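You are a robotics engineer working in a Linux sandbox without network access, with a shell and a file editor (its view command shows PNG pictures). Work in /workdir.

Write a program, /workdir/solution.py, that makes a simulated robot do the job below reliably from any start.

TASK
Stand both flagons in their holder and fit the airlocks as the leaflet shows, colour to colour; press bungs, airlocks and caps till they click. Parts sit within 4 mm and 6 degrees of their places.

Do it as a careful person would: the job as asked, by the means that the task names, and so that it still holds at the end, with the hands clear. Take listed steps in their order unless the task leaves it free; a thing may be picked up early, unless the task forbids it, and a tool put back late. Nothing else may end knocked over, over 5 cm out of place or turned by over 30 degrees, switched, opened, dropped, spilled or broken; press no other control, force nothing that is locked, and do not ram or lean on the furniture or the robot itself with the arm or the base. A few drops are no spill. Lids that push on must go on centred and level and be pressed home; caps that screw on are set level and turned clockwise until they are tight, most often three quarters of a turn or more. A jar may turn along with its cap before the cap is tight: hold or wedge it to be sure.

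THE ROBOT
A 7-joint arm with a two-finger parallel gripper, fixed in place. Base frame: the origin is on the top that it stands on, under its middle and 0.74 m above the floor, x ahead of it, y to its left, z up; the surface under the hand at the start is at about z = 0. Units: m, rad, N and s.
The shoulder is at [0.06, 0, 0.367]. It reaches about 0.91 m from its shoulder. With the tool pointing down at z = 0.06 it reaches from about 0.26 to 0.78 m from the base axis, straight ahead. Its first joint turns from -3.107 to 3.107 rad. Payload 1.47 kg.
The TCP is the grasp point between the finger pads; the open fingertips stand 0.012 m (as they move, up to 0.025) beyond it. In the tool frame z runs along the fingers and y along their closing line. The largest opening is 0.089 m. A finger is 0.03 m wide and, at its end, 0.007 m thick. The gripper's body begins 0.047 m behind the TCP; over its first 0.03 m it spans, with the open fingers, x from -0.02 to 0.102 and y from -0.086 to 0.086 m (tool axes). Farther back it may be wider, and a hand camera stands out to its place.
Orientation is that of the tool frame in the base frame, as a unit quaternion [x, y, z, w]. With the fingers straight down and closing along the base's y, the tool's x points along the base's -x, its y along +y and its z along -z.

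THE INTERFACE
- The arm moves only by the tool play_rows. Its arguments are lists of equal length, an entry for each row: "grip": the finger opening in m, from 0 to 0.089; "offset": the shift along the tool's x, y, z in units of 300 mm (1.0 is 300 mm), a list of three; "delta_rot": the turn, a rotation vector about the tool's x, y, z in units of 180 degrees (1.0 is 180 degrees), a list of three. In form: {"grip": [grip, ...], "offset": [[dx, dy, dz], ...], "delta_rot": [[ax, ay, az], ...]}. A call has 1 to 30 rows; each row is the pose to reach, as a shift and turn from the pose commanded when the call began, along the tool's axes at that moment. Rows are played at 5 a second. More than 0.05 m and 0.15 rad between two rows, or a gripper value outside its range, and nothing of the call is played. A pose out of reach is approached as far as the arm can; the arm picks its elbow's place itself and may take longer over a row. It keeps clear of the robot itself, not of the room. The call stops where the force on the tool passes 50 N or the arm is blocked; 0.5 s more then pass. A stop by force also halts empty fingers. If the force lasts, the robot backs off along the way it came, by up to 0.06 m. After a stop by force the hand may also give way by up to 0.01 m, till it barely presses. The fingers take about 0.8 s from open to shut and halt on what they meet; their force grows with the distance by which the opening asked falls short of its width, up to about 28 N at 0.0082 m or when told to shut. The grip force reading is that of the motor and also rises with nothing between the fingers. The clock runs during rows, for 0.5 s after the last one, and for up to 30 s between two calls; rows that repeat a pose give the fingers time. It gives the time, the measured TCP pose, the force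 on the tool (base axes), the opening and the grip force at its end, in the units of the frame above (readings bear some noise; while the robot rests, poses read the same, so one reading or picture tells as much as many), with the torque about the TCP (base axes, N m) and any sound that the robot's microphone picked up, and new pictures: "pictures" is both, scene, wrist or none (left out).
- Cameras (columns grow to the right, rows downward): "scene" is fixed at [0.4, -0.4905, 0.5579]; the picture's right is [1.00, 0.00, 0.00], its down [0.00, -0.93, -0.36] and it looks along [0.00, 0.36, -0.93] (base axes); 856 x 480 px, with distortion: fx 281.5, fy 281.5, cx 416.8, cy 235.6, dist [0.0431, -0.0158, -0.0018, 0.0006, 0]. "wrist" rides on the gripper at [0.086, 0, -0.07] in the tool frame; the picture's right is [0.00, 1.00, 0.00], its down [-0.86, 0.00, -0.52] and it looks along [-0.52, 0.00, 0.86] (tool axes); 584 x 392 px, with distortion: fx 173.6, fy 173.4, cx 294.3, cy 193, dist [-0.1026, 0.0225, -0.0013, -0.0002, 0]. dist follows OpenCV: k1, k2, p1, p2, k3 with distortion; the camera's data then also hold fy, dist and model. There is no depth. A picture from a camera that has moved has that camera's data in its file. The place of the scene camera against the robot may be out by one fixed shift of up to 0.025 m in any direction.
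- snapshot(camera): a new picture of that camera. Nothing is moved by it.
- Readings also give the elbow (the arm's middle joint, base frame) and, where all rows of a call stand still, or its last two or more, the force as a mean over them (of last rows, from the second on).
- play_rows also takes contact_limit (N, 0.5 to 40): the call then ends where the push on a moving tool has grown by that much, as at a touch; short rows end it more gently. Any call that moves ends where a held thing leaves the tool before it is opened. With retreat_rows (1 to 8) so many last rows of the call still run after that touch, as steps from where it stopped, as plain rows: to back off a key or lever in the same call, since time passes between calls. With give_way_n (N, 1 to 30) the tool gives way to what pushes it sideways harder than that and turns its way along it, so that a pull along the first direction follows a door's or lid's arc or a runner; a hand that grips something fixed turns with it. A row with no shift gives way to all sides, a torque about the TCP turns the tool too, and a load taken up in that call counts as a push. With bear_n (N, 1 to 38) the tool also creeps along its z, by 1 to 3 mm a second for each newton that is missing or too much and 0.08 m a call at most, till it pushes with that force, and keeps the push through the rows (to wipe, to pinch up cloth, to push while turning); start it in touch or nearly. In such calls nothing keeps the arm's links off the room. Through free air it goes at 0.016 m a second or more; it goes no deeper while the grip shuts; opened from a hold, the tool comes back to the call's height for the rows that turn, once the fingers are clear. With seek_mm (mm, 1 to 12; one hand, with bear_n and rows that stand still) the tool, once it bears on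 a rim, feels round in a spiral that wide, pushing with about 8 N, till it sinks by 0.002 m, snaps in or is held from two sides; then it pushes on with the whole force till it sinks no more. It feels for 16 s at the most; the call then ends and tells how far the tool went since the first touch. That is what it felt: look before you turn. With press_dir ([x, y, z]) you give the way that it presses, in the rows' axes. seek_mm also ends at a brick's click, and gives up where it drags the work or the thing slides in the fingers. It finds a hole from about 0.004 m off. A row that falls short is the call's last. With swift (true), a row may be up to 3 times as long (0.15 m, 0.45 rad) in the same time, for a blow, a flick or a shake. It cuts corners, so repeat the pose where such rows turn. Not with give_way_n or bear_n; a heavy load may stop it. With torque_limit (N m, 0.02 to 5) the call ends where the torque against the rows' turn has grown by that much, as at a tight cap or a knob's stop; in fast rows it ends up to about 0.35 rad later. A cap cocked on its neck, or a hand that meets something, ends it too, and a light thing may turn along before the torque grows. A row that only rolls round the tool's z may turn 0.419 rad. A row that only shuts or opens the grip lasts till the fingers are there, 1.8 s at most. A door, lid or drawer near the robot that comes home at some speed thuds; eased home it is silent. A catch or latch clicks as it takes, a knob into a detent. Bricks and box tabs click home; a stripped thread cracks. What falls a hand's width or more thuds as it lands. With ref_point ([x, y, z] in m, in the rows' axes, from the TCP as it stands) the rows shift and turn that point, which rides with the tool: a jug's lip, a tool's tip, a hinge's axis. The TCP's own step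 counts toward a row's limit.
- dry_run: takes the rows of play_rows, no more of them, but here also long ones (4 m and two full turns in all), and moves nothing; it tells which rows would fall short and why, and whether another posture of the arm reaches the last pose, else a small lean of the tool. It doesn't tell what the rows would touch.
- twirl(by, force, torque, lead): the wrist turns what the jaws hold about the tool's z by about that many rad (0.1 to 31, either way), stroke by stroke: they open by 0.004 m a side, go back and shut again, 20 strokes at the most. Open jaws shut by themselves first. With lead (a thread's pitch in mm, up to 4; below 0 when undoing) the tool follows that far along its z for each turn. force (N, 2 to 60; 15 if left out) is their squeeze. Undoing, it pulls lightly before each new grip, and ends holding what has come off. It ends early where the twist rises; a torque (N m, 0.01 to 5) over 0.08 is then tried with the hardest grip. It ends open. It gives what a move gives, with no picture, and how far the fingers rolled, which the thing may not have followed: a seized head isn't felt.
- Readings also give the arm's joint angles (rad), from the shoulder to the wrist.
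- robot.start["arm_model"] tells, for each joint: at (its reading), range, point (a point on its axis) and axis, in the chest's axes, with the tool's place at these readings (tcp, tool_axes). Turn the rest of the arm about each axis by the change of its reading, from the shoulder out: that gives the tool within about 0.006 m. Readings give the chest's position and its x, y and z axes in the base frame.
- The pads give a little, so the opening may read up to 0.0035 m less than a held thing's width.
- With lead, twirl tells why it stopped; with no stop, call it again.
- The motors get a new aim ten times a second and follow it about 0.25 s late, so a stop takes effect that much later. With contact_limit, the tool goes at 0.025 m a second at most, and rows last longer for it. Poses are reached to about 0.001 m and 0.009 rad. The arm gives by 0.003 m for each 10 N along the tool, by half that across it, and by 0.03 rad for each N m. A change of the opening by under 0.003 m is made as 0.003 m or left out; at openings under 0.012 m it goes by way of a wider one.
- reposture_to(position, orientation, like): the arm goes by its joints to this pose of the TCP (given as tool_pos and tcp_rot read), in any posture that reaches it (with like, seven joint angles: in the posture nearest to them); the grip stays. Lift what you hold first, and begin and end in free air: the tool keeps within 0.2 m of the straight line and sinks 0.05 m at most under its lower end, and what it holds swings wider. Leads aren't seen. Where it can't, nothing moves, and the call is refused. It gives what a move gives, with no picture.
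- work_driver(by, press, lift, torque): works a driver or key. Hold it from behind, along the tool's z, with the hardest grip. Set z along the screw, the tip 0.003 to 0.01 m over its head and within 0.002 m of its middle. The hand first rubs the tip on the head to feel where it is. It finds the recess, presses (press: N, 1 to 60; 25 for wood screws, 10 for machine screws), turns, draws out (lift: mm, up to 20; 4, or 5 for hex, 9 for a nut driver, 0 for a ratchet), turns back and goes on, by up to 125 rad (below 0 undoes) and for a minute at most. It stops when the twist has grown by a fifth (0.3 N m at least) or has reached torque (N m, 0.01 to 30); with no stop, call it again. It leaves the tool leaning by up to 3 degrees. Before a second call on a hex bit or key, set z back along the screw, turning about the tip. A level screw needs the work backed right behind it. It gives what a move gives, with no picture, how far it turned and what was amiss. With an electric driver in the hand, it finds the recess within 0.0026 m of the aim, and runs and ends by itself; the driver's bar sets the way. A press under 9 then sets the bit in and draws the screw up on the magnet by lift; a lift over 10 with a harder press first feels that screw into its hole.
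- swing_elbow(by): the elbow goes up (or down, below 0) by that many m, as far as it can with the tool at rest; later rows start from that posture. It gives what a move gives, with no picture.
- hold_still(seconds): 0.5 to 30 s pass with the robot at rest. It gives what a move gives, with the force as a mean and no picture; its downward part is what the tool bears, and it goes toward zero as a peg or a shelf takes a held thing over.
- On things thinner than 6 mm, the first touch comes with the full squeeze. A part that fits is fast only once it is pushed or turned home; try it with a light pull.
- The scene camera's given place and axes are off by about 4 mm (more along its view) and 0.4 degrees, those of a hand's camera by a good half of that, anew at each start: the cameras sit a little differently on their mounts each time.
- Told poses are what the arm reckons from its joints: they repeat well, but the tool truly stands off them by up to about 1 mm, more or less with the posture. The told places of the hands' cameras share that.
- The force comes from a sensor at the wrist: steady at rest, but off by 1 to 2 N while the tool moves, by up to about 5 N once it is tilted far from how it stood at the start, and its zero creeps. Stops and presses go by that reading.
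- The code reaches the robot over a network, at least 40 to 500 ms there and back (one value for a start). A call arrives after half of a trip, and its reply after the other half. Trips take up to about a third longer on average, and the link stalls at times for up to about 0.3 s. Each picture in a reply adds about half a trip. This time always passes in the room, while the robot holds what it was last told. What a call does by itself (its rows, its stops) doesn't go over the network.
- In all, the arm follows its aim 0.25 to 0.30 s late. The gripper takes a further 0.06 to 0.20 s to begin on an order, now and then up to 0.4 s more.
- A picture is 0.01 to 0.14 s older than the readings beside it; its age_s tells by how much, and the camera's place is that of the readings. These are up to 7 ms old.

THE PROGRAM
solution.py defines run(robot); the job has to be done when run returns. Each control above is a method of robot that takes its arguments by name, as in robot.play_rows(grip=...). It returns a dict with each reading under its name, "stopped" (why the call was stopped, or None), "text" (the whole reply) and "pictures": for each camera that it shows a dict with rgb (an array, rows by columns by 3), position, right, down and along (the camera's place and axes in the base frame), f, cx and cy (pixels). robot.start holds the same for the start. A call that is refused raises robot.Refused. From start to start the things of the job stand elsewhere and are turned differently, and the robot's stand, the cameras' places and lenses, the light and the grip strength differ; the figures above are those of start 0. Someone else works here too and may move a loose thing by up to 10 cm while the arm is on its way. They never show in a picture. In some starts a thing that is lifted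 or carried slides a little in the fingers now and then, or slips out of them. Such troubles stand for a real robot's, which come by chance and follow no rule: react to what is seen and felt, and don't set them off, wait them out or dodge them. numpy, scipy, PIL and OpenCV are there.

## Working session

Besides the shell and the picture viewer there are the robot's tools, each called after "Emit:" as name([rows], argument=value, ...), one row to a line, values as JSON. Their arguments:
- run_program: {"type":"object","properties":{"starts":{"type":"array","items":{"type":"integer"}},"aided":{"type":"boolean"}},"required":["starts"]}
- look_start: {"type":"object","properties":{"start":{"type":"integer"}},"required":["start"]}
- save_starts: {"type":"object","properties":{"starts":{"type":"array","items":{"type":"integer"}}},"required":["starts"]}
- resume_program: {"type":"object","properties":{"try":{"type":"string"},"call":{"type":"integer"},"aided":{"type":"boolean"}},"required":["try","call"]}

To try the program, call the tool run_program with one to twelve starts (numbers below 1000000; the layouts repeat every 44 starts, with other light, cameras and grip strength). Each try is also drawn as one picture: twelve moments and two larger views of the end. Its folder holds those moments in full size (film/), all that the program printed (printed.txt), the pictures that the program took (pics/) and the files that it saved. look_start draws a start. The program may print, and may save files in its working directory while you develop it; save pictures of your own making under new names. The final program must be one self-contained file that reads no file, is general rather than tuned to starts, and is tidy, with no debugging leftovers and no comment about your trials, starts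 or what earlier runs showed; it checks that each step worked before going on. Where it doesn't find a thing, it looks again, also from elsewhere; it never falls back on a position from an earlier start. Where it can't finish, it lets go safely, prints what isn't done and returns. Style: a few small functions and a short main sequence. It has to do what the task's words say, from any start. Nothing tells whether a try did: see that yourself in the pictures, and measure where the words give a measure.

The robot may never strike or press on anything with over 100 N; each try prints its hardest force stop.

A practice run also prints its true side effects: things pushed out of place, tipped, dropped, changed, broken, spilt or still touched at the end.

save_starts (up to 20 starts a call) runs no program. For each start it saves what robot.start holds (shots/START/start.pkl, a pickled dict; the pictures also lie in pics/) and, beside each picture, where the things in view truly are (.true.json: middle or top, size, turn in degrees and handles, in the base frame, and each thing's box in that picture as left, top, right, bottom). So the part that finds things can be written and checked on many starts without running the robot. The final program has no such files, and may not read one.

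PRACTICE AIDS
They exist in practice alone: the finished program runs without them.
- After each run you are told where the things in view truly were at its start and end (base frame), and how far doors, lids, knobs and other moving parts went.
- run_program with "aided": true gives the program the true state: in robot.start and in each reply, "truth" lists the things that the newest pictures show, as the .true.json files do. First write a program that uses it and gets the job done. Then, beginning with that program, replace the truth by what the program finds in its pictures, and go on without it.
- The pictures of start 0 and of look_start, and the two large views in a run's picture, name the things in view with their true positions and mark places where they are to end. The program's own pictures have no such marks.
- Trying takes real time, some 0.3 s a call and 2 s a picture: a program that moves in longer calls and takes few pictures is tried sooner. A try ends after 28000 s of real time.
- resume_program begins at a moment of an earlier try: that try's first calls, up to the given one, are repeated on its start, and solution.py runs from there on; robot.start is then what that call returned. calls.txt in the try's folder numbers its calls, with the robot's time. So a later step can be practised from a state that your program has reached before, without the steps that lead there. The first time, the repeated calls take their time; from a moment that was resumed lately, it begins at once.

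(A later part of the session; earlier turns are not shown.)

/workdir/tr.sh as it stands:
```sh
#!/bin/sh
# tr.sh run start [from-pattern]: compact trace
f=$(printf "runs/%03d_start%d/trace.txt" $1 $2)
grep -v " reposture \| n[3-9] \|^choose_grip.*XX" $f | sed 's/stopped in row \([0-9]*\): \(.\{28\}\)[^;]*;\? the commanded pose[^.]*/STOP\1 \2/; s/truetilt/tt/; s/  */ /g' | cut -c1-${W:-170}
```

View /workdir/runs/023_start1/film.png

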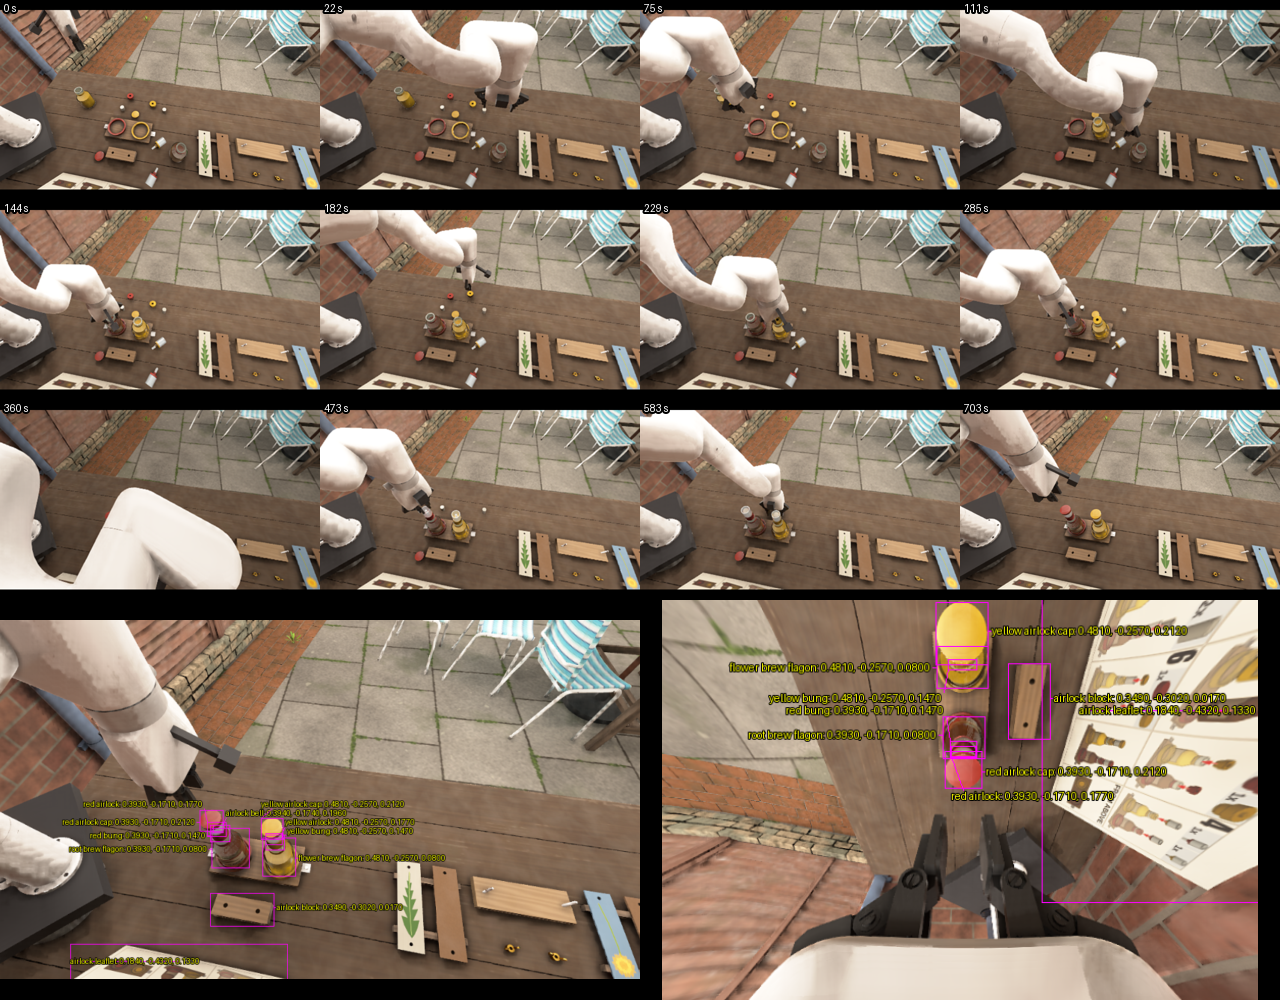

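```bash
cd /workdir && ./tr.sh 23 1 | grep "^!!\|^inspect\|^align\|^sight\|^search\|insert p\|snap\|^real\|LOOK.*insp" | cut -c1-150 | tail -42; echo; ./tr.sh 23 3 | grep "^!!\|^search\|^choose\|^real\|^refine\|LOOK.*close" | uniq | cut -c1-130 | head -90
```

```text
align yellow bell 0.57 [ 479.8 -257.8 181.2]
align yellow bell 0.56 [ 479.8 -257.8 182.1]
align yellow bell 0.43 [ 480.3 -257.7 195.7]
search yellow bell ok [ 479.8 -257.8 181.2] [0. 0. 1.] err [-0.7 -0.6 1.1] tt 0
LOOK 62 inspect fit
align yellow bell 0.35 [ 481.1 -256.8 180. ]
inspect yellow bell ok [ 481.1 -256.8 180. ] [-0. 0. 1.] err [ 0.1 0.2 -0. ] tt 0
align red bell 0.40 [ 393.3 -171.4 252.2]
align red bell 0.09 [ 393.3 -171.4 244.1]
align red bell 0.12 [ 393.3 -171.4 238.4]
sight_load [ 393.3 -171.4 252.2] [-0.2 -0.1 57.3] err [0.2 0.6 3.2] tt 0
 328 shift insert p [ 393.1 -172.1 240.1] F [-0.1 0. 0.6] gap 21.3 STOP27 the force on the tool change
LOOK 67 inspect fit
align red bell 0.35 [ 392.7 -172.6 180. ]
inspect red bell ok [ 392.7 -172.6 180. ] [ 0. -0. 1.] err [ 0.7 0.4 -0. ] tt 0
align yellow cap 0.71 [ 480.9 -257.9 249.5]
align yellow cap 0.67 [ 480.9 -257.9 249.4]
align yellow cap 0.06 [ 480.9 -257.9 239.2]
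sight_load [ 480.9 -257.9 249.5] [-0.2 0. 57.3] err [-0.1 -0.9 -0. ] tt 0
 348 shift insert p [ 481.5 -256.7 241.8] F [-0.2 -0.1 0.1] gap 40.8 STOP11 the force on the tool change
 349 stay insert p [ 484.8 -252.3 237. ] F [-1.1 -1.5 3.4] gap 40.8 the tool went since the first touch: [0.0028, 0.0046, 0.0007]
LOOK 72 inspect press
align yellow cap 0.90 [ 479.9 -257.7 206. ]
inspect yellow cap ok [ 479.9 -257.7 206. ] [0. 0. 1.] err [-1.1 -0.7 -1.5] tt 0
 364 shift press p [ 480.3 -257.1 243.4] F [-3.9 3. 22.1] gap 17.5 heard: snap
LOOK 73 inspect fit
align yellow cap 0.91 [ 480.1 -256.9 206. ]
inspect yellow cap ok [ 480.1 -256.9 206. ] [0. 0. 1.] err [-0.9 0.1 -0.5] tt 0
align red cap 0.73 [ 393.3 -171.8 249.4]
align red cap 0.70 [ 393.3 -171.8 249.3]
align red cap 0.05 [ 393.3 -171.8 239.2]
sight_load [ 393.3 -171.8 249.4] [ 0. 0.1 57.3] err [-0.7 1.2 -0.1] tt 0
 386 shift insert p [ 392.6 -171.6 239.9] F [-0.3 0.2 0.5] gap 40.8 STOP10 the force on the tool change
 387 stay insert p [ 393.6 -172.5 233.8] F [-0.5 0.7 0.5] gap 40.8 STOP10 it sank and bears again, or .0009, -0.0009, -0.0064] stopped in row 10: it s
LOOK 78 inspect press
align red cap 0.94 [ 392.1 -169.7 206. ]
inspect red cap ok [ 392.1 -169.7 206. ] [ 0. -0. 1.] err [-0.9 1.3 -1.5] tt 0
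 403 shift press p [ 391.9 -170.6 242.7] F [-4.4 0.9 25.8] gap 21.9 heard: snap
LOOK 79 inspect fit
align red cap 0.98 [ 392.3 -169.8 206. ]
inspect red cap ok [ 392.3 -169.8 206. ] [ 0. -0. 1.] err [-0.7 1.2 -0.5] tt 0
real 774 cpu 57

choose_grip yellow bung lean 0 flip 1 low 0.016 play 0.022 cost 0.2
choose_grip red bung lean 30 flip -1 low 0.016 play 0.022 cost 0.7
choose_grip yellow airlock none
choose_grip red bell lean 30 flip -1 low 0.02 play 0.022 cost 1.7
LOOK 9 close_in pick
refine red bell n1 2.7 foot [220.9 -37.1 0. ] tilt 0.0 err [ 0.9 -1.1 0. ] tt 0
LOOK 10 close_in pick
refine red bell n1 2.5 foot [221.1 -36.8 0. ] tilt 0.0 err [ 1.1 -0.8 0. ] tt 0
LOOK 11 close_in pick
refine red bell n1 1.1 foot [219. -37. 0.] tilt 0.0 err [-1. -1. 0.] tt 0
search red bell ok [374. 61.6 -0. ] [-0. 0. 1.] err [ 0. -0.4 -0. ] tt 0
choose_grip yellow airlock none
choose_grip red airlock lean 90 flip 1 low -0.004 play 0.01 cost 3.3
LOOK 15 close_in pick
refine red airlock n1 4.5 foot [ 139.6 -222.8 16.8] tilt 89.3 err [-0.4 0.6 0.3] tt 90
LOOK 16 close_in pick
refine red airlock n1 4.1 foot [ 139.1 -222.6 16.7] tilt 89.2 err [-1. 0.8 0.2] tt 90
LOOK 17 close_in pick
refine red airlock n1 3.4 foot [ 139. -222.5 16.6] tilt 89.1 err [-1.1 0.8 0.2] tt 90
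search red airlock ok [ 534.3 -183.6 16.9] [0.5 0.9 0. ] err [-0.5 -1.5 1. ] tt 90
choose_grip yellow airlock none
choose_grip red bung lean 15 flip -1 low 0.016 play 0.022 cost 1.3
LOOK 21 close_in pick
refine red bung n1 3.1 foot [331.5 -60. -0. ] tilt 0.0 err [-0.5 -1. -0.5] tt 0
LOOK 22 close_in pick
refine red bung n1 2.4 foot [331. -60.1 -0. ] tilt 0.0 err [-1. -1.1 -0.5] tt 0
LOOK 23 close_in pick
refine red bung n1 1.7 foot [330.8 -60.4 -0. ] tilt 0.0 err [-1.2 -1.4 -0.5] tt 0
search red bung ok [374.1 -23.1 -0. ] [-0. 0. 1.] err [ 0.1 -1.1 -0.5] tt 0
choose_grip red airlock lean 60 flip -1 low 0.04 play 0.022 cost 0.2
choose_grip red bell lean 15 flip 1 low 0.02 play 0.022 cost 0.6
choose_grip yellow flagon lean 0 flip 1 low 0.108 play 0.022 cost 1.7
LOOK 27 close_in pick
refine yellow flagon n1 2.9 foot [281. 182. 0.] tilt 0.0 err [-0. -0. -0.5] tt 0
LOOK 28 close_in pick
refine yellow flagon n1 2.6 foot [280.8 182.4 -0. ] tilt 0.0 err [-0.2 0.4 -0.5] tt 0
LOOK 29 close_in pick
refine yellow flagon n1 3.3 foot [281.1 182.5 -0. ] tilt 0.0 err [ 0.1 0.5 -0.5] tt 0
choose_grip red flagon lean 15 flip 1 low 0.108 play 0.022 cost 0.1
LOOK 32 close_in pick
refine red flagon n1 0.5 foot [ 452.1 -323.9 -0. ] tilt 0.0 err [-0.9 0.1 -0.5] tt 0
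!! pick the red flagon is not where it was
!! fit the red flagon is not where it was
search red flagon ok [ 451.3 -324.6 -0. ] [ 0. -0. 1.] err [-1.7 -0.6 -0.5] tt 0
choose_grip red flagon lean 15 flip -1 low 0.108 play 0.022 cost 0.3
choose_grip red flagon lean 15 flip -1 low 0.108 play 0.022 cost 0.1
LOOK 36 close_in pick
refine red flagon n1 1.1 foot [ 451.6 -324. 0. ] tilt 0.0 err [-1.4 -0. -0.5] tt 0
LOOK 37 close_in pick
refine red flagon n1 1.5 foot [ 452.3 -323.7 -0. ] tilt 0.0 err [-0.7 0.3 -0.5] tt 0
LOOK 38 close_in pick
refine red flagon n1 1.3 foot [ 451.7 -323.9 -0. ] tilt 0.0 err [-1.3 0. -0.5] tt 0
choose_grip yellow bung lean 0 flip 1 low 0.016 play 0.022 cost 0.1
LOOK 41 close_in pick
refine yellow bung n1 3.0 foot [457.3 -66. -0. ] tilt 0.0 err [-0.7 -1. -0.5] tt 0
LOOK 42 close_in pick
refine yellow bung n1 2.6 foot [457.1 -65.5 0. ] tilt 0.0 err [-0.9 -0.5 -0.5] tt 0
LOOK 43 close_in pick
refine yellow bung n1 2.4 foot [456.1 -65.6 -0. ] tilt 0.0 err [-1.9 -0.6 -0.5] tt 0
choose_grip red bung lean 15 flip -1 low 0.016 play 0.022 cost 0.2
LOOK 47 close_in pick
refine red bung n1 2.8 foot [373.2 -22.8 -0. ] tilt 0.0 err [-0.8 -0.8 -0.5] tt 0
LOOK 48 close_in pick
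refine red bung n1 2.5 foot [372.7 -22.7 -0. ] tilt 0.0 err [-1.3 -0.7 -0.5] tt 0
LOOK 49 close_in pick
refine red bung n1 2.1 foot [372.5 -22.7 -0. ] tilt 0.0 err [-1.5 -0.7 -0.5] tt 0
choose_grip yellow airlock none
choose_grip red bell lean 15 flip -1 low 0.02 play 0.022 cost 0.2
LOOK 53 close_in pick
refine red bell n1 2.8 foot [374.4 61.2 -0. ] tilt 0.0 err [ 0.4 -0.8 -0. ] tt 0
LOOK 54 close_in pick
refine red bell n1 2.7 foot [374.6 61.3 -0. ] tilt 0.0 err [ 0.6 -0.7 -0. ] tt 0
LOOK 55 close_in pick
refine red bell n1 2.1 foot [372.8 61. -0. ] tilt 0.0 err [-1.2 -1. -0. ] tt 0
search red bell ok [374.3 61.8 0. ] [0. 0. 1.] err [ 0.3 -0.2 0. ] tt 0
choose_grip yellow airlock none
choose_grip red bell lean 0 flip 1 low 0.02 play 0.022 cost 1.0
LOOK 59 close_in pick
refine red bell n1 1.4 foot [373.8 61.8 -0. ] tilt 0.0 err [-0.2 -0.2 -0. ] tt 0
LOOK 60 close_in pick
refine red bell n1 1.4 foot [373.5 61.8 0. ] tilt 0.0 err [-0.5 -0.2 0. ] tt 0
LOOK 61 close_in pick
refine red bell n1 0.6 foot [373.7 61.6 -0. ] tilt 0.0 err [-0.3 -0.4 -0. ] tt 0
!! pick the red bell is not where it was
!! fit the red bell is not where it was
search red bell ok [373.9 61.8 0. ] [-0. 0. 1.] err [-0.1 -0.2 0. ] tt 0
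choose_grip yellow airlock none
choose_grip red bell lean 0 flip 1 low 0.02 play 0.022 cost 1.0
LOOK 65 close_in pick
refine red bell n1 2.0 foot [373.7 61.7 0. ] tilt 0.0 err [-0.3 -0.3 0. ] tt 0
```

```bash
cd /workdir && ls && cat build.sh && wc -l src/*
```

```text
build.sh
cal1.npy
fake.py
fit.py
geo.py
kin.py
lib0.py
logs.py
model1.py
mont.py
old
pics
prog.py
runs
shots
show.py
snaps.py
solution.py
src
start0
t_cal.py
t_dbg.py
t_grip.py
t_inv.py
t_leaf.py
t_maps.py
t_plan.py
t_ring.py
t_why.py
tr.sh
v
zoom.py
#!/bin/sh
cd /workdir; cat src/[a-z]_*.py > prog.py
if [ "$1" = final ]; then cp prog.py solution.py; else cat prog.py src/dev.py > solution.py; fi
python3 -c "import solution"
  160 src/a_shapes.py
  170 src/b_vision.py
  111 src/c_fit.py
   93 src/d_arm.py
   64 src/dev.py
  135 src/e_cell.py
  151 src/f_find.py
  227 src/g_hand.py
   82 src/z_main.py
 1193 total
```

```bash
cd /workdir && cat src/a_*.py src/b_*.py src/c_*.py
```

```text
"""Stand two flagons in their holder, then fit each with its bung, airlock, bell and cap."""
from contextlib import suppress
from copy import copy
from dataclasses import dataclass, replace
from functools import cache
from itertools import product

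import cv2
import numpy as np
from scipy.ndimage import distance_transform_edt, gaussian_filter1d
from scipy.optimize import least_squares
from scipy.spatial import KDTree
from scipy.spatial.transform import Rotation

MM = 0.001
UP = np.array([0.0, 0.0, 1.0])
COLOURS = ("yellow", "red")

# Every part is round. A band is: from height, to height, outer radius at those two, inner radius (mm), material.
BANDS = {
    "ring": [(0, 18.5, 45, 45, 37.5, "tint")],
    "tower": [(0, 110, 44, 44, 0, "clear"), (110, 215, 30, 30, 0, "clear")],
    "flagon": [(0, 85, 36, 36, 33, "clear"), (85, 105, 36, 19.5, 15.5, "clear"), (4, 78, 31.5, 31.5, 0, "brew"),
               (110, 120, 20.1, 20.1, 15.5, "tint"), (120, 135, 19.5, 19.5, 15.5, "glass")],
    "bung": [(0, 14, 13.2, 13.2, 5, "tint"), (14, 27, 18.6, 18.6, 5, "tint"), (1, 26, 5, 5, 0, "dark")],
    "airlock": [(0, 20, 4.5, 4.5, 0, "white"), (20, 31, 7, 7, 0, "tinge"), (31, 36, 17, 17, 0, "tinge"),
                (36, 74, 17, 17, 14, "white")],
    "bell": [(0, 30, 11, 11, 9, "white"), (30, 32, 11, 11, 0, "white")],
    "cap": [(0, 8, 20.6, 20.6, 17.5, "tint"), (8, 11, 20.6, 20.6, 0, "tint")],
}
# A point on each part's axis that shows one material from every side: its height (mm) and that material.
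HEART = {"ring": (16, "tint"), "flagon": (45, "brew"), "bung": (20, "tint"), "airlock": (55, "white"),
         "bell": (16, "white"), "cap": (6, "tint"), "tower": (100, "clear")}
BOARD, RING_SPACING = 0.012, 0.124


class Trouble(Exception):
    """A step did not work."""


# ---------------------------------------------------------------- geometry

def unit(vectors):
    return vectors / (np.linalg.norm(vectors, axis=-1, keepdims=True) + 1e-12)


def turn(vectors):
    return Rotation.from_rotvec(vectors).as_matrix()


def heading(angles):
    return np.stack([np.cos(angles), np.sin(angles), np.zeros_like(angles)], -1)


def around(count):
    return heading(np.arange(count) * 2 * np.pi / count)


def swing(source, target):
    """The smallest turn that takes one direction onto another."""
    normal = np.cross(source, target)
    angle = np.arctan2(np.linalg.norm(normal, axis=-1), np.sum(source * target, -1))
    return turn(unit(normal) * angle[..., None])


def basis(axis, toward=(0.8, 0.5, 0.33)):
    """Rows: two directions across the axis, the first on the given side, and the axis."""
    side = unit(np.cross(axis, toward))
    return np.stack([np.cross(side, axis), side, axis], -2)


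def outside(excess):
    """Signed distance from a shape, given by how far a point exceeds each of its bounds."""
    return np.linalg.norm(np.maximum(excess, 0), axis=-1) + np.minimum(excess.max(-1), 0)


def band_distances(bands, points):
    low, high, below, above, bore = np.array([band[:5] for band in bands]).T * MM
    radius, height = np.hypot(points[..., :1], points[..., 1:2]), points[..., 2:]
    wall = below + (above - below) * np.clip((height - low) / (high - low), 0, 1)
    return outside(np.stack([np.maximum(radius - wall, np.where(bore > 0, bore - radius, -1)),
                             np.maximum(low - height, height - high)], -1))


def opaque(kind):
    return [band for band in BANDS[kind] if band[5] != "clear"]


@dataclass(eq=False)
class Part:
    kind: str
    colour: str
    foot: np.ndarray = None
    axis: np.ndarray = None

    def __str__(self):
        return f"{self.colour} {self.kind}"

    def at(self, height):
        return self.foot + self.axis * height

    @property
    def heart(self):
        return self.at(HEART[self.kind][0] * MM)

    @property
    def top(self):
        return self.at(max(band[1] for band in BANDS[self.kind]) * MM)

    def distance(self, points):
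        return band_distances(BANDS[self.kind], (points - self.foot) @ basis(self.axis).T).min(-1)

    def hoops(self):
        """Points round both ends of each band."""
        return [self.foot + np.vstack([around(16) * below + UP * low, around(16) * above + UP * high])
                @ basis(self.axis) * MM for low, high, below, above, *_ in BANDS[self.kind]]

    def moved(self, position, rotation):
        return replace(self, foot=position + rotation @ self.foot, axis=rotation @ self.axis)


@dataclass(eq=False)
class Box:
    centre: np.ndarray
    rotation: np.ndarray
    half: tuple

    def distance(self, points):
        return outside(abs((points - self.centre) @ self.rotation) - self.half)


class Clutter:
    """Low things of unknown shape, which cover these spots of the table."""

    def __init__(self, spots):
        self.tree = KDTree(spots[:, :2])

    def distance(self, points):
        return outside(np.stack([self.tree.query(points[..., :2])[0] - 0.004, points[..., 2] - 0.018], -1))


def fingertip(gap):
    """How far the fingertips stand beyond the TCP at this opening."""
    return np.sqrt(0.055 ** 2 - (gap / 2 - 0.009) ** 2) - 0.030


def lattice(low, high, step):
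    lines = [np.linspace(a, b, int(np.ceil(abs(b - a) / step)) + 1) for a, b in zip(low, high)]
    return np.stack(np.meshgrid(*lines), -1).reshape(-1, 3)


def finger_blocks(gap):
    """Points of the tips, pads and links of both fingers, in the tool frame."""
    tip, face = fingertip(gap), gap / 2
    blocks = [lattice((-0.015, face, tip - 0.018), (0.015, face + 0.008, tip), 0.01),
              lattice((-0.015, face, tip - 0.042), (0.015, face + 0.016, tip - 0.018), 0.016),
              lattice((-0.018, face, -0.06), (0.018, face + 0.04, tip - 0.045), 0.02)]
    return [block * (1, side, 1) for block in blocks for side in (1, -1)]


# ---------------------------------------------------------------- seeing

def ramp(values, start, end):
    return np.clip((values - start) / (end - start), 0, 1)


def hues(rgb):
    """Redness, yellowness and brightness, as logarithms."""
    red, green, blue = np.moveaxis(np.log(cv2.GaussianBlur(rgb.astype(np.float32), (0, 0), 0.5) + 4), -1, 0)
    return np.stack([red - green, green - blue, (red + green + blue) / 3], -1)


def table_hue(picture):
    values = hues(picture["rgb"]).reshape(-1, 3)
    return np.median(values[((values > (0.05, 0.08, 3.3)) & (values < (0.35, 0.35, 5.2))).all(1)], 0)


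class View:
    """A picture, its camera, and a map for each material, judged against the colour of the table."""

    def __init__(self, picture, table, mount):
        self.picture, self.mount = picture, mount
        self.rgb = picture["rgb"].astype(np.float32)
        self.shown = np.pad(np.ones(np.subtract(self.rgb.shape[:2], 8), np.uint8), 4)
        redness, yellowness, light = np.moveaxis(hues(picture["rgb"]) - table, -1, 0)
        warmth, not_green = redness - yellowness, ramp(redness, -0.35, -0.2)
        red, yellow = ramp(warmth, 0.18, 0.34), ramp(warmth, -0.18, -0.36) * not_green
        glass = ramp(redness, -0.05, -0.11) * ramp(light, -0.6, -0.3) * ramp(warmth, -0.36, -0.18)
        brown = ramp(redness, 0.07, 0.15) * (1 - red) * (1 - yellow)
        self.maps = dict(red=red, yellow=yellow, glass=glass, brown=brown, white=glass * ramp(light, -0.2, 0.2),
                         dark=ramp(light - cv2.blur(cv2.dilate(light, np.ones((9, 9))), (5, 5)), -0.2, -0.6),
                         wood=ramp(yellowness, 0.05, 0.12) * (1 - yellow),
                         reddish=ramp(warmth, 0.07, 0.22), yellowish=ramp(warmth, -0.1, -0.25) * not_green)

    def camera(self):
        """The camera's place and axes, corrected for how it sits on its mount."""
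        axes = np.column_stack([self.picture[name] for name in ("right", "down", "along")])
        return self.picture["position"] + axes @ self.mount[:3], axes @ turn(self.mount[3:])

    def pixels(self, points):
        (eye, axes), lens = self.camera(), self.picture
        x, y, z = np.moveaxis((points - eye) @ axes, -1, 0)
        z = np.maximum(z, 0.4 * np.hypot(x, y) + 1e-6)
        x, y = x / z, y / z
        (k1, k2, p1, p2, k3), r = lens["dist"], x * x + y * y
        gain = 1 + r * (k1 + r * (k2 + r * k3))
        return np.stack([lens["cx"] + lens["f"] * (x * gain + 2 * p1 * x * y + p2 * (r + 2 * x * x)),
                         lens["cy"] + lens["fy"] * (y * gain + 2 * p2 * x * y + p1 * (r + 2 * y * y))], -1)

    def without(self, blocks):
        """The same view with whatever these blocks of points cover left out."""
        view = copy(self)
        view.shown = self.shown.copy()
        for block in blocks:
            hull = cv2.convexHull(self.pixels(block).round().astype(np.int32))
            cv2.fillConvexPoly(view.shown, hull, 0)
            cv2.polylines(view.shown, [hull], True, 0, 5)
        return view

    def read(self, material, points):
        """How much the material shows at these points, and whether they are in sight."""
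        height, width = self.shown.shape
        u, v = np.moveaxis(np.clip(self.pixels(points) + 0.5, 0, (width - 1, height - 1)).astype(int), -1, 0)
        return self.maps[material][v, u], self.shown[v, u]


def shade(material, colour):
    shades = {"tint": ("yellow", "red"), "tinge": ("yellowish", "reddish"), "brew": ("yellow", "brown")}
    return shades[material][COLOURS.index(colour)] if material in shades else material


def agreement(views, probes):
    """Score from 0 to 1 for each guess. probes(view) yields: material, if it should show, points, their weight."""
    total = count = 0
    for view in views:
        eye, rows = view.camera()[0], []
        for material, wanted, points, weight in probes(view):
            value, seen = view.read(material, points)
            seen = seen * (weight / np.linalg.norm(points[:, 0] - eye, axis=-1))[:, None]
            rows.append(((seen * (value if wanted else 1 - value)).mean(1), seen.mean(1)))
        total, count = total + np.array(rows)[:, 0], count + np.array(rows)[:, 1]
    return np.exp(np.log((total + 0.05) / (count + 0.2)).mean(0))


def showing(views, material, points):
    return agreement(views, lambda view: [(material, True, points[:, None], 1)])


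def best_pose(views, probes, spots, angles):
    """Score, spot and turn with which the probes (material, if it should show, points) fit the pictures best."""
    best = 0, None, None
    for rotation in turn(np.outer(angles, UP)) if len(spots) else ():
        scores = agreement(views, lambda view: [(material, wanted, spots[:, None] + points @ rotation.T, 1)
                                                for material, wanted, points in probes])
        if scores.max() > best[0]:
            best = scores.max(), spots[scores.argmax()], rotation
    return best


@cache
def stencil(kind, samples=24):
    """For each material: points seen on it and just beside it, from every ten degrees off the axis."""
    bands = opaque(kind)
    length, radius = max(band[1] for band in bands), max(band[2] for band in bands)
    half = np.hypot(length / 2, radius) + 8
    line, step = np.linspace(-half, half, 56, retstep=True)
    groups = {(band[5], wanted): (np.zeros((19, samples, 3)), np.zeros(19))
              for band in bands for wanted in (True, False) if wanted or band[5] not in ("dark", "glass")}
    for index, angle in enumerate(np.radians(np.arange(0, 181, 10))):
        cube = (np.stack(np.meshgrid(line, line, -line, indexing="ij"), -1) @ turn([0, -angle, 0]) + UP * length / 2) * MM
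        inside = band_distances(bands, cube) <= 0
        gap, nearest = distance_transform_edt(~inside.any((2, 3)), step, return_indices=True)
        depth = inside.any(3).argmax(2)[tuple(nearest)]
        rows, columns = np.indices(depth.shape)
        names = np.array([band[5] for band in bands])[inside[rows, columns, depth].argmax(2)][tuple(nearest)]
        for (material, wanted), (points, weight) in groups.items():
            region = (names == material) & ((gap == 0) if wanted else (gap > 2) & (gap < 4 + 1.5 * step))
            found = cube[rows, columns, depth][region]
            if len(found) > 3:
                points[index], weight[index] = found[np.linspace(0, len(found) - 1, samples).astype(int)], 1
    return groups


def match(views, part, feet, axes, every=1):
    """How well each of these poses of the part agrees with the colours in the pictures."""
    def probes(view):
        toward = unit(view.camera()[0] - feet - axes * HEART[part.kind][0] * MM)
        index = np.round(np.degrees(np.arccos(np.clip((toward * axes).sum(1), -1, 1))) / 10).astype(int)
        frames = basis(axes, toward)
        for (material, wanted), (points, weight) in stencil(part.kind).items():
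            yield (shade(material, part.colour), wanted, feet[:, None] + points[index, every // 2::every] @ frames,
                   weight[index])
    return agreement(views, probes)


def likeness(views, part):
    return match(views, part, part.foot[None], part.axis[None])[0]


def resting(kind, axis):
    """Height of the part's foot over whatever it rests on."""
    sine = np.sqrt(np.maximum(1 - axis[..., 2] ** 2, 0))
    return np.max([radius * sine - height * axis[..., 2] for low, high, below, above, *_ in BANDS[kind]
                   for height, radius in ((low, below), (high, above))], 0) * MM


def candidates(views, part, spots, stances, count=5):
    """The best separate poses of the part, with its heart over these spots, in these stances (axis, floor)."""
    height, material = HEART[part.kind]
    core = around(6) * 0.041 if part.kind == "ring" else np.zeros((1, 3))

    @cache
    def seeds(level):
        hearts = spots * (1, 1, 0) + UP * level
        score = agreement(views, lambda view: [(shade(material, part.colour), True, hearts[:, None] + core, 1)])
        return hearts[score > 0.5]

    feet = [seeds(round(floor + resting(part.kind, axis) + axis[2] * height * MM, 3)) - axis * height * MM
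            for axis, floor in stances]
    axes = np.repeat([axis for axis, _ in stances], [len(group) for group in feet], 0)
    feet, found = np.vstack(feet), []
    likely = np.argsort(-match(views, part, feet, axes, every=6))[:1000]
    feet, axes = feet[likely], axes[likely]
    scores = match(views, part, feet, axes)
    while len(found) < count and scores.max(initial=0) > 0.3:
        found.append(replace(part, foot=feet[scores.argmax()], axis=axes[scores.argmax()]))
        scores[(np.linalg.norm(feet + axes * height * MM - found[-1].heart, axis=1) < 0.025)] = 0
    return found


def outline(part, eye):
    """The part's edges that show from the eye: points counted from its foot, directions, the band on each side."""
    bands, frame = opaque(part.kind), basis(part.axis, eye - part.foot)
    local, length = frame @ (eye - part.foot), max(band[1] for band in bands)
    walls = [band for band in bands if band[5] != "dark"]
    corners = [(band[2], height, band[5]) for band in walls for height in band[:2]]
    circles = {corner[:2] for corner in corners if corners.count(corner) == 1}
    circles |= {(band[4], height) for band in walls for height in band[:2] if band[4] and height in (0, length)}
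    pieces = []
    for radius, height in sorted(circles):
        spokes = around(int(12 + 1.2 * radius))
        pieces.append(np.c_[(spokes * radius + UP * height) * MM, np.cross(UP, spokes)])
    for (low, high, radius, *_), side in product(walls, (1, -1)):
        if radius * MM < local[0]:
            spoke = heading(side * np.arccos(radius * MM / local[0]))
            pieces += [np.r_[(spoke * radius + UP * height) * MM, UP][None] for height in np.arange(low + 1, high, 2.5)]
    points, tangents = np.hsplit(np.vstack(pieces), 2)
    rays, depths = unit(points - local), np.arange(-70, 70, 1.5)[:, None] * MM
    free = band_distances(bands, points[:, None] + rays[:, None] * depths[:46]).min((1, 2)) > -0.3 * MM
    points, tangents, rays = points[free], tangents[free], rays[free]
    beside = points[:, None] + unit(np.cross(rays, tangents))[:, None] * [[-MM], [MM]]
    hits = (band_distances(bands, beside[:, :, None] + rays[:, None, None] * depths) < 0.4 * MM).reshape(len(rays), 2, -1)
    return points @ frame, tangents @ frame, np.where(hits.any(2), hits.argmax(2) % len(bands), -1)


def nearest_edges(view, part, points, tangents, sides, reach):
    """For each point: the pixel of a fitting edge near it, the direction across that edge, and how clear it is."""
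    pixels = view.pixels(points)
    along = unit(view.pixels(points + 0.1 * MM * tangents) - pixels)
    across, steps = along[:, ::-1] * (-1, 1), np.arange(-reach - 2, reach + 2.1, 0.25)
    lines = pixels[:, None] + across[:, None] * steps[:, None]

    def sample(image, shift=0.0):
        return cv2.remap(image, (lines + shift * along[:, None]).astype(np.float32), None, cv2.INTER_CUBIC)

    shown = np.clip([sample(view.maps[shade(band[5], part.colour)]) for band in opaque(part.kind)], 0, 1)
    shown = shown[np.where(sides < 0, sides[:, ::-1], sides), np.arange(len(points))[:, None]]
    shown = np.where(sides[..., None] < 0, 1 - shown, shown)
    fitting = 0.15 + shown[:, 0, :-14] * shown[:, 1, 14:]
    colours = sample(view.rgb, -0.7) + sample(view.rgb) + sample(view.rgb, 0.7)
    slope = np.linalg.norm(gaussian_filter1d(colours, 2.5, axis=1, order=1), axis=2)
    before, here, after = slope[:, 6:-8], slope[:, 7:-7], slope[:, 8:-6]
    steps = steps[7:-7] + np.clip(0.125 * (before - after) / np.minimum(before - 2 * here + after, -1e-9), -0.2, 0.2)
    strength = ((here >= before) & (here > after)) * fitting * here ** 2 / (here ** 2 + 60)
    best = np.arange(len(points)), (strength * here ** 0.5 * np.exp(-(steps / reach) ** 2)).argmax(1)
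    return pixels + across * steps[best][:, None], across, strength[best]


def align(views, parts, leeway, frame=np.eye(3), calibrate=False):
    """Shift and tilt the parts till their outlines lie on edges in the pictures; returns the share that does.

    leeway tells how far heart and axis may plausibly go along the axes of the frame."""
    firsts, mount = [replace(part) for part in parts], views[0].mount
    scale = np.r_[np.tile(leeway, len(parts)), [0.006] * 3 * calibrate, [0.01] * 3 * calibrate]
    changes = np.zeros(len(scale))

    def misfits(changes):
        steps = (changes * scale).reshape(-1, 2, 3)
        if calibrate:
            mount[:] = steps[-1].ravel()
        for part, first, (shift, lean) in zip(parts, firsts, steps @ frame.T):
            part.axis = unit(first.axis + lean)
            part.foot = part.foot + first.heart + shift - part.heart
        return [((view.pixels(part.foot + points @ swing(axis, part.axis).T) - pixels) * across).sum(1)
                for view, part, axis, points, pixels, across, _ in marks]

    def costs(changes):
        return np.concatenate([changes] + [misfit / np.hypot(1, misfit * 2 / reach) * mark[-1] * 0.5
                                           for misfit, mark in zip(misfits(changes), marks)])

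    for reach in (6, 4, 2.5, 1.5):
        marks = []
        for view, part in product(views, parts):
            points, tangents, sides = outline(part, view.camera()[0])
            seen = view.read("dark", part.foot + points)[1] > 0
            if seen.sum() > 10:
                marks.append((view, part, part.axis, points[seen], *nearest_edges(
                    view, part, part.foot + points[seen], tangents[seen], sides[seen], reach)))
        if not marks:
            return 0.0
        changes = least_squares(costs, changes, ftol=1e-3, max_nfev=10).x
        left = misfits(changes)
    return np.mean(np.concatenate([(abs(misfit) < 0.7) * mark[-1] for misfit, mark in zip(left, marks)]))


def polish(views, part, leeway, frame=np.eye(3)):
    """Try poses round the part's present one, keep the one that fits the colours best, and return its score."""
    noise = np.random.default_rng(0).normal(size=(5, 120, 2, 3)) * np.reshape(leeway, (2, 3)) @ frame.T
    noise[:, 0] = 0
    for steps, size in zip(noise, (1, 0.7, 0.45, 0.25, 0.12)):
        axes = unit(part.axis + size * steps[:, 1])
        feet = part.heart + size * steps[:, 0] - axes * HEART[part.kind][0] * MM
        scores = match(views, part, feet, axes)
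        part.foot, part.axis = feet[scores.argmax()], axes[scores.argmax()]
    return scores.max()


FIXED = 1e-5
STANDING = (0.006, 0.006, FIXED, FIXED, FIXED, FIXED)
LYING = (0.006, 0.006, FIXED, 0.15, 0.15, FIXED)
FREE = (0.006, 0.006, 0.004, 0.15, 0.15, 0.15)
SURE = {"flagon": 0.12, "bung": 0.25, "airlock": 0.18, "bell": 0.32, "cap": 0.28}


def refine(views, part, leeway=None, frame=np.eye(3)):
    """Bring the part's pose into line with the pictures, and tell how well they show it there: over 1 is enough."""
    leeway = leeway or (STANDING if abs(part.axis[2]) > 0.9999 else FREE)
    polish(views, part, leeway, frame)
    return align(views, [part], leeway, frame) * likeness(views, part) / SURE[part.kind]
```

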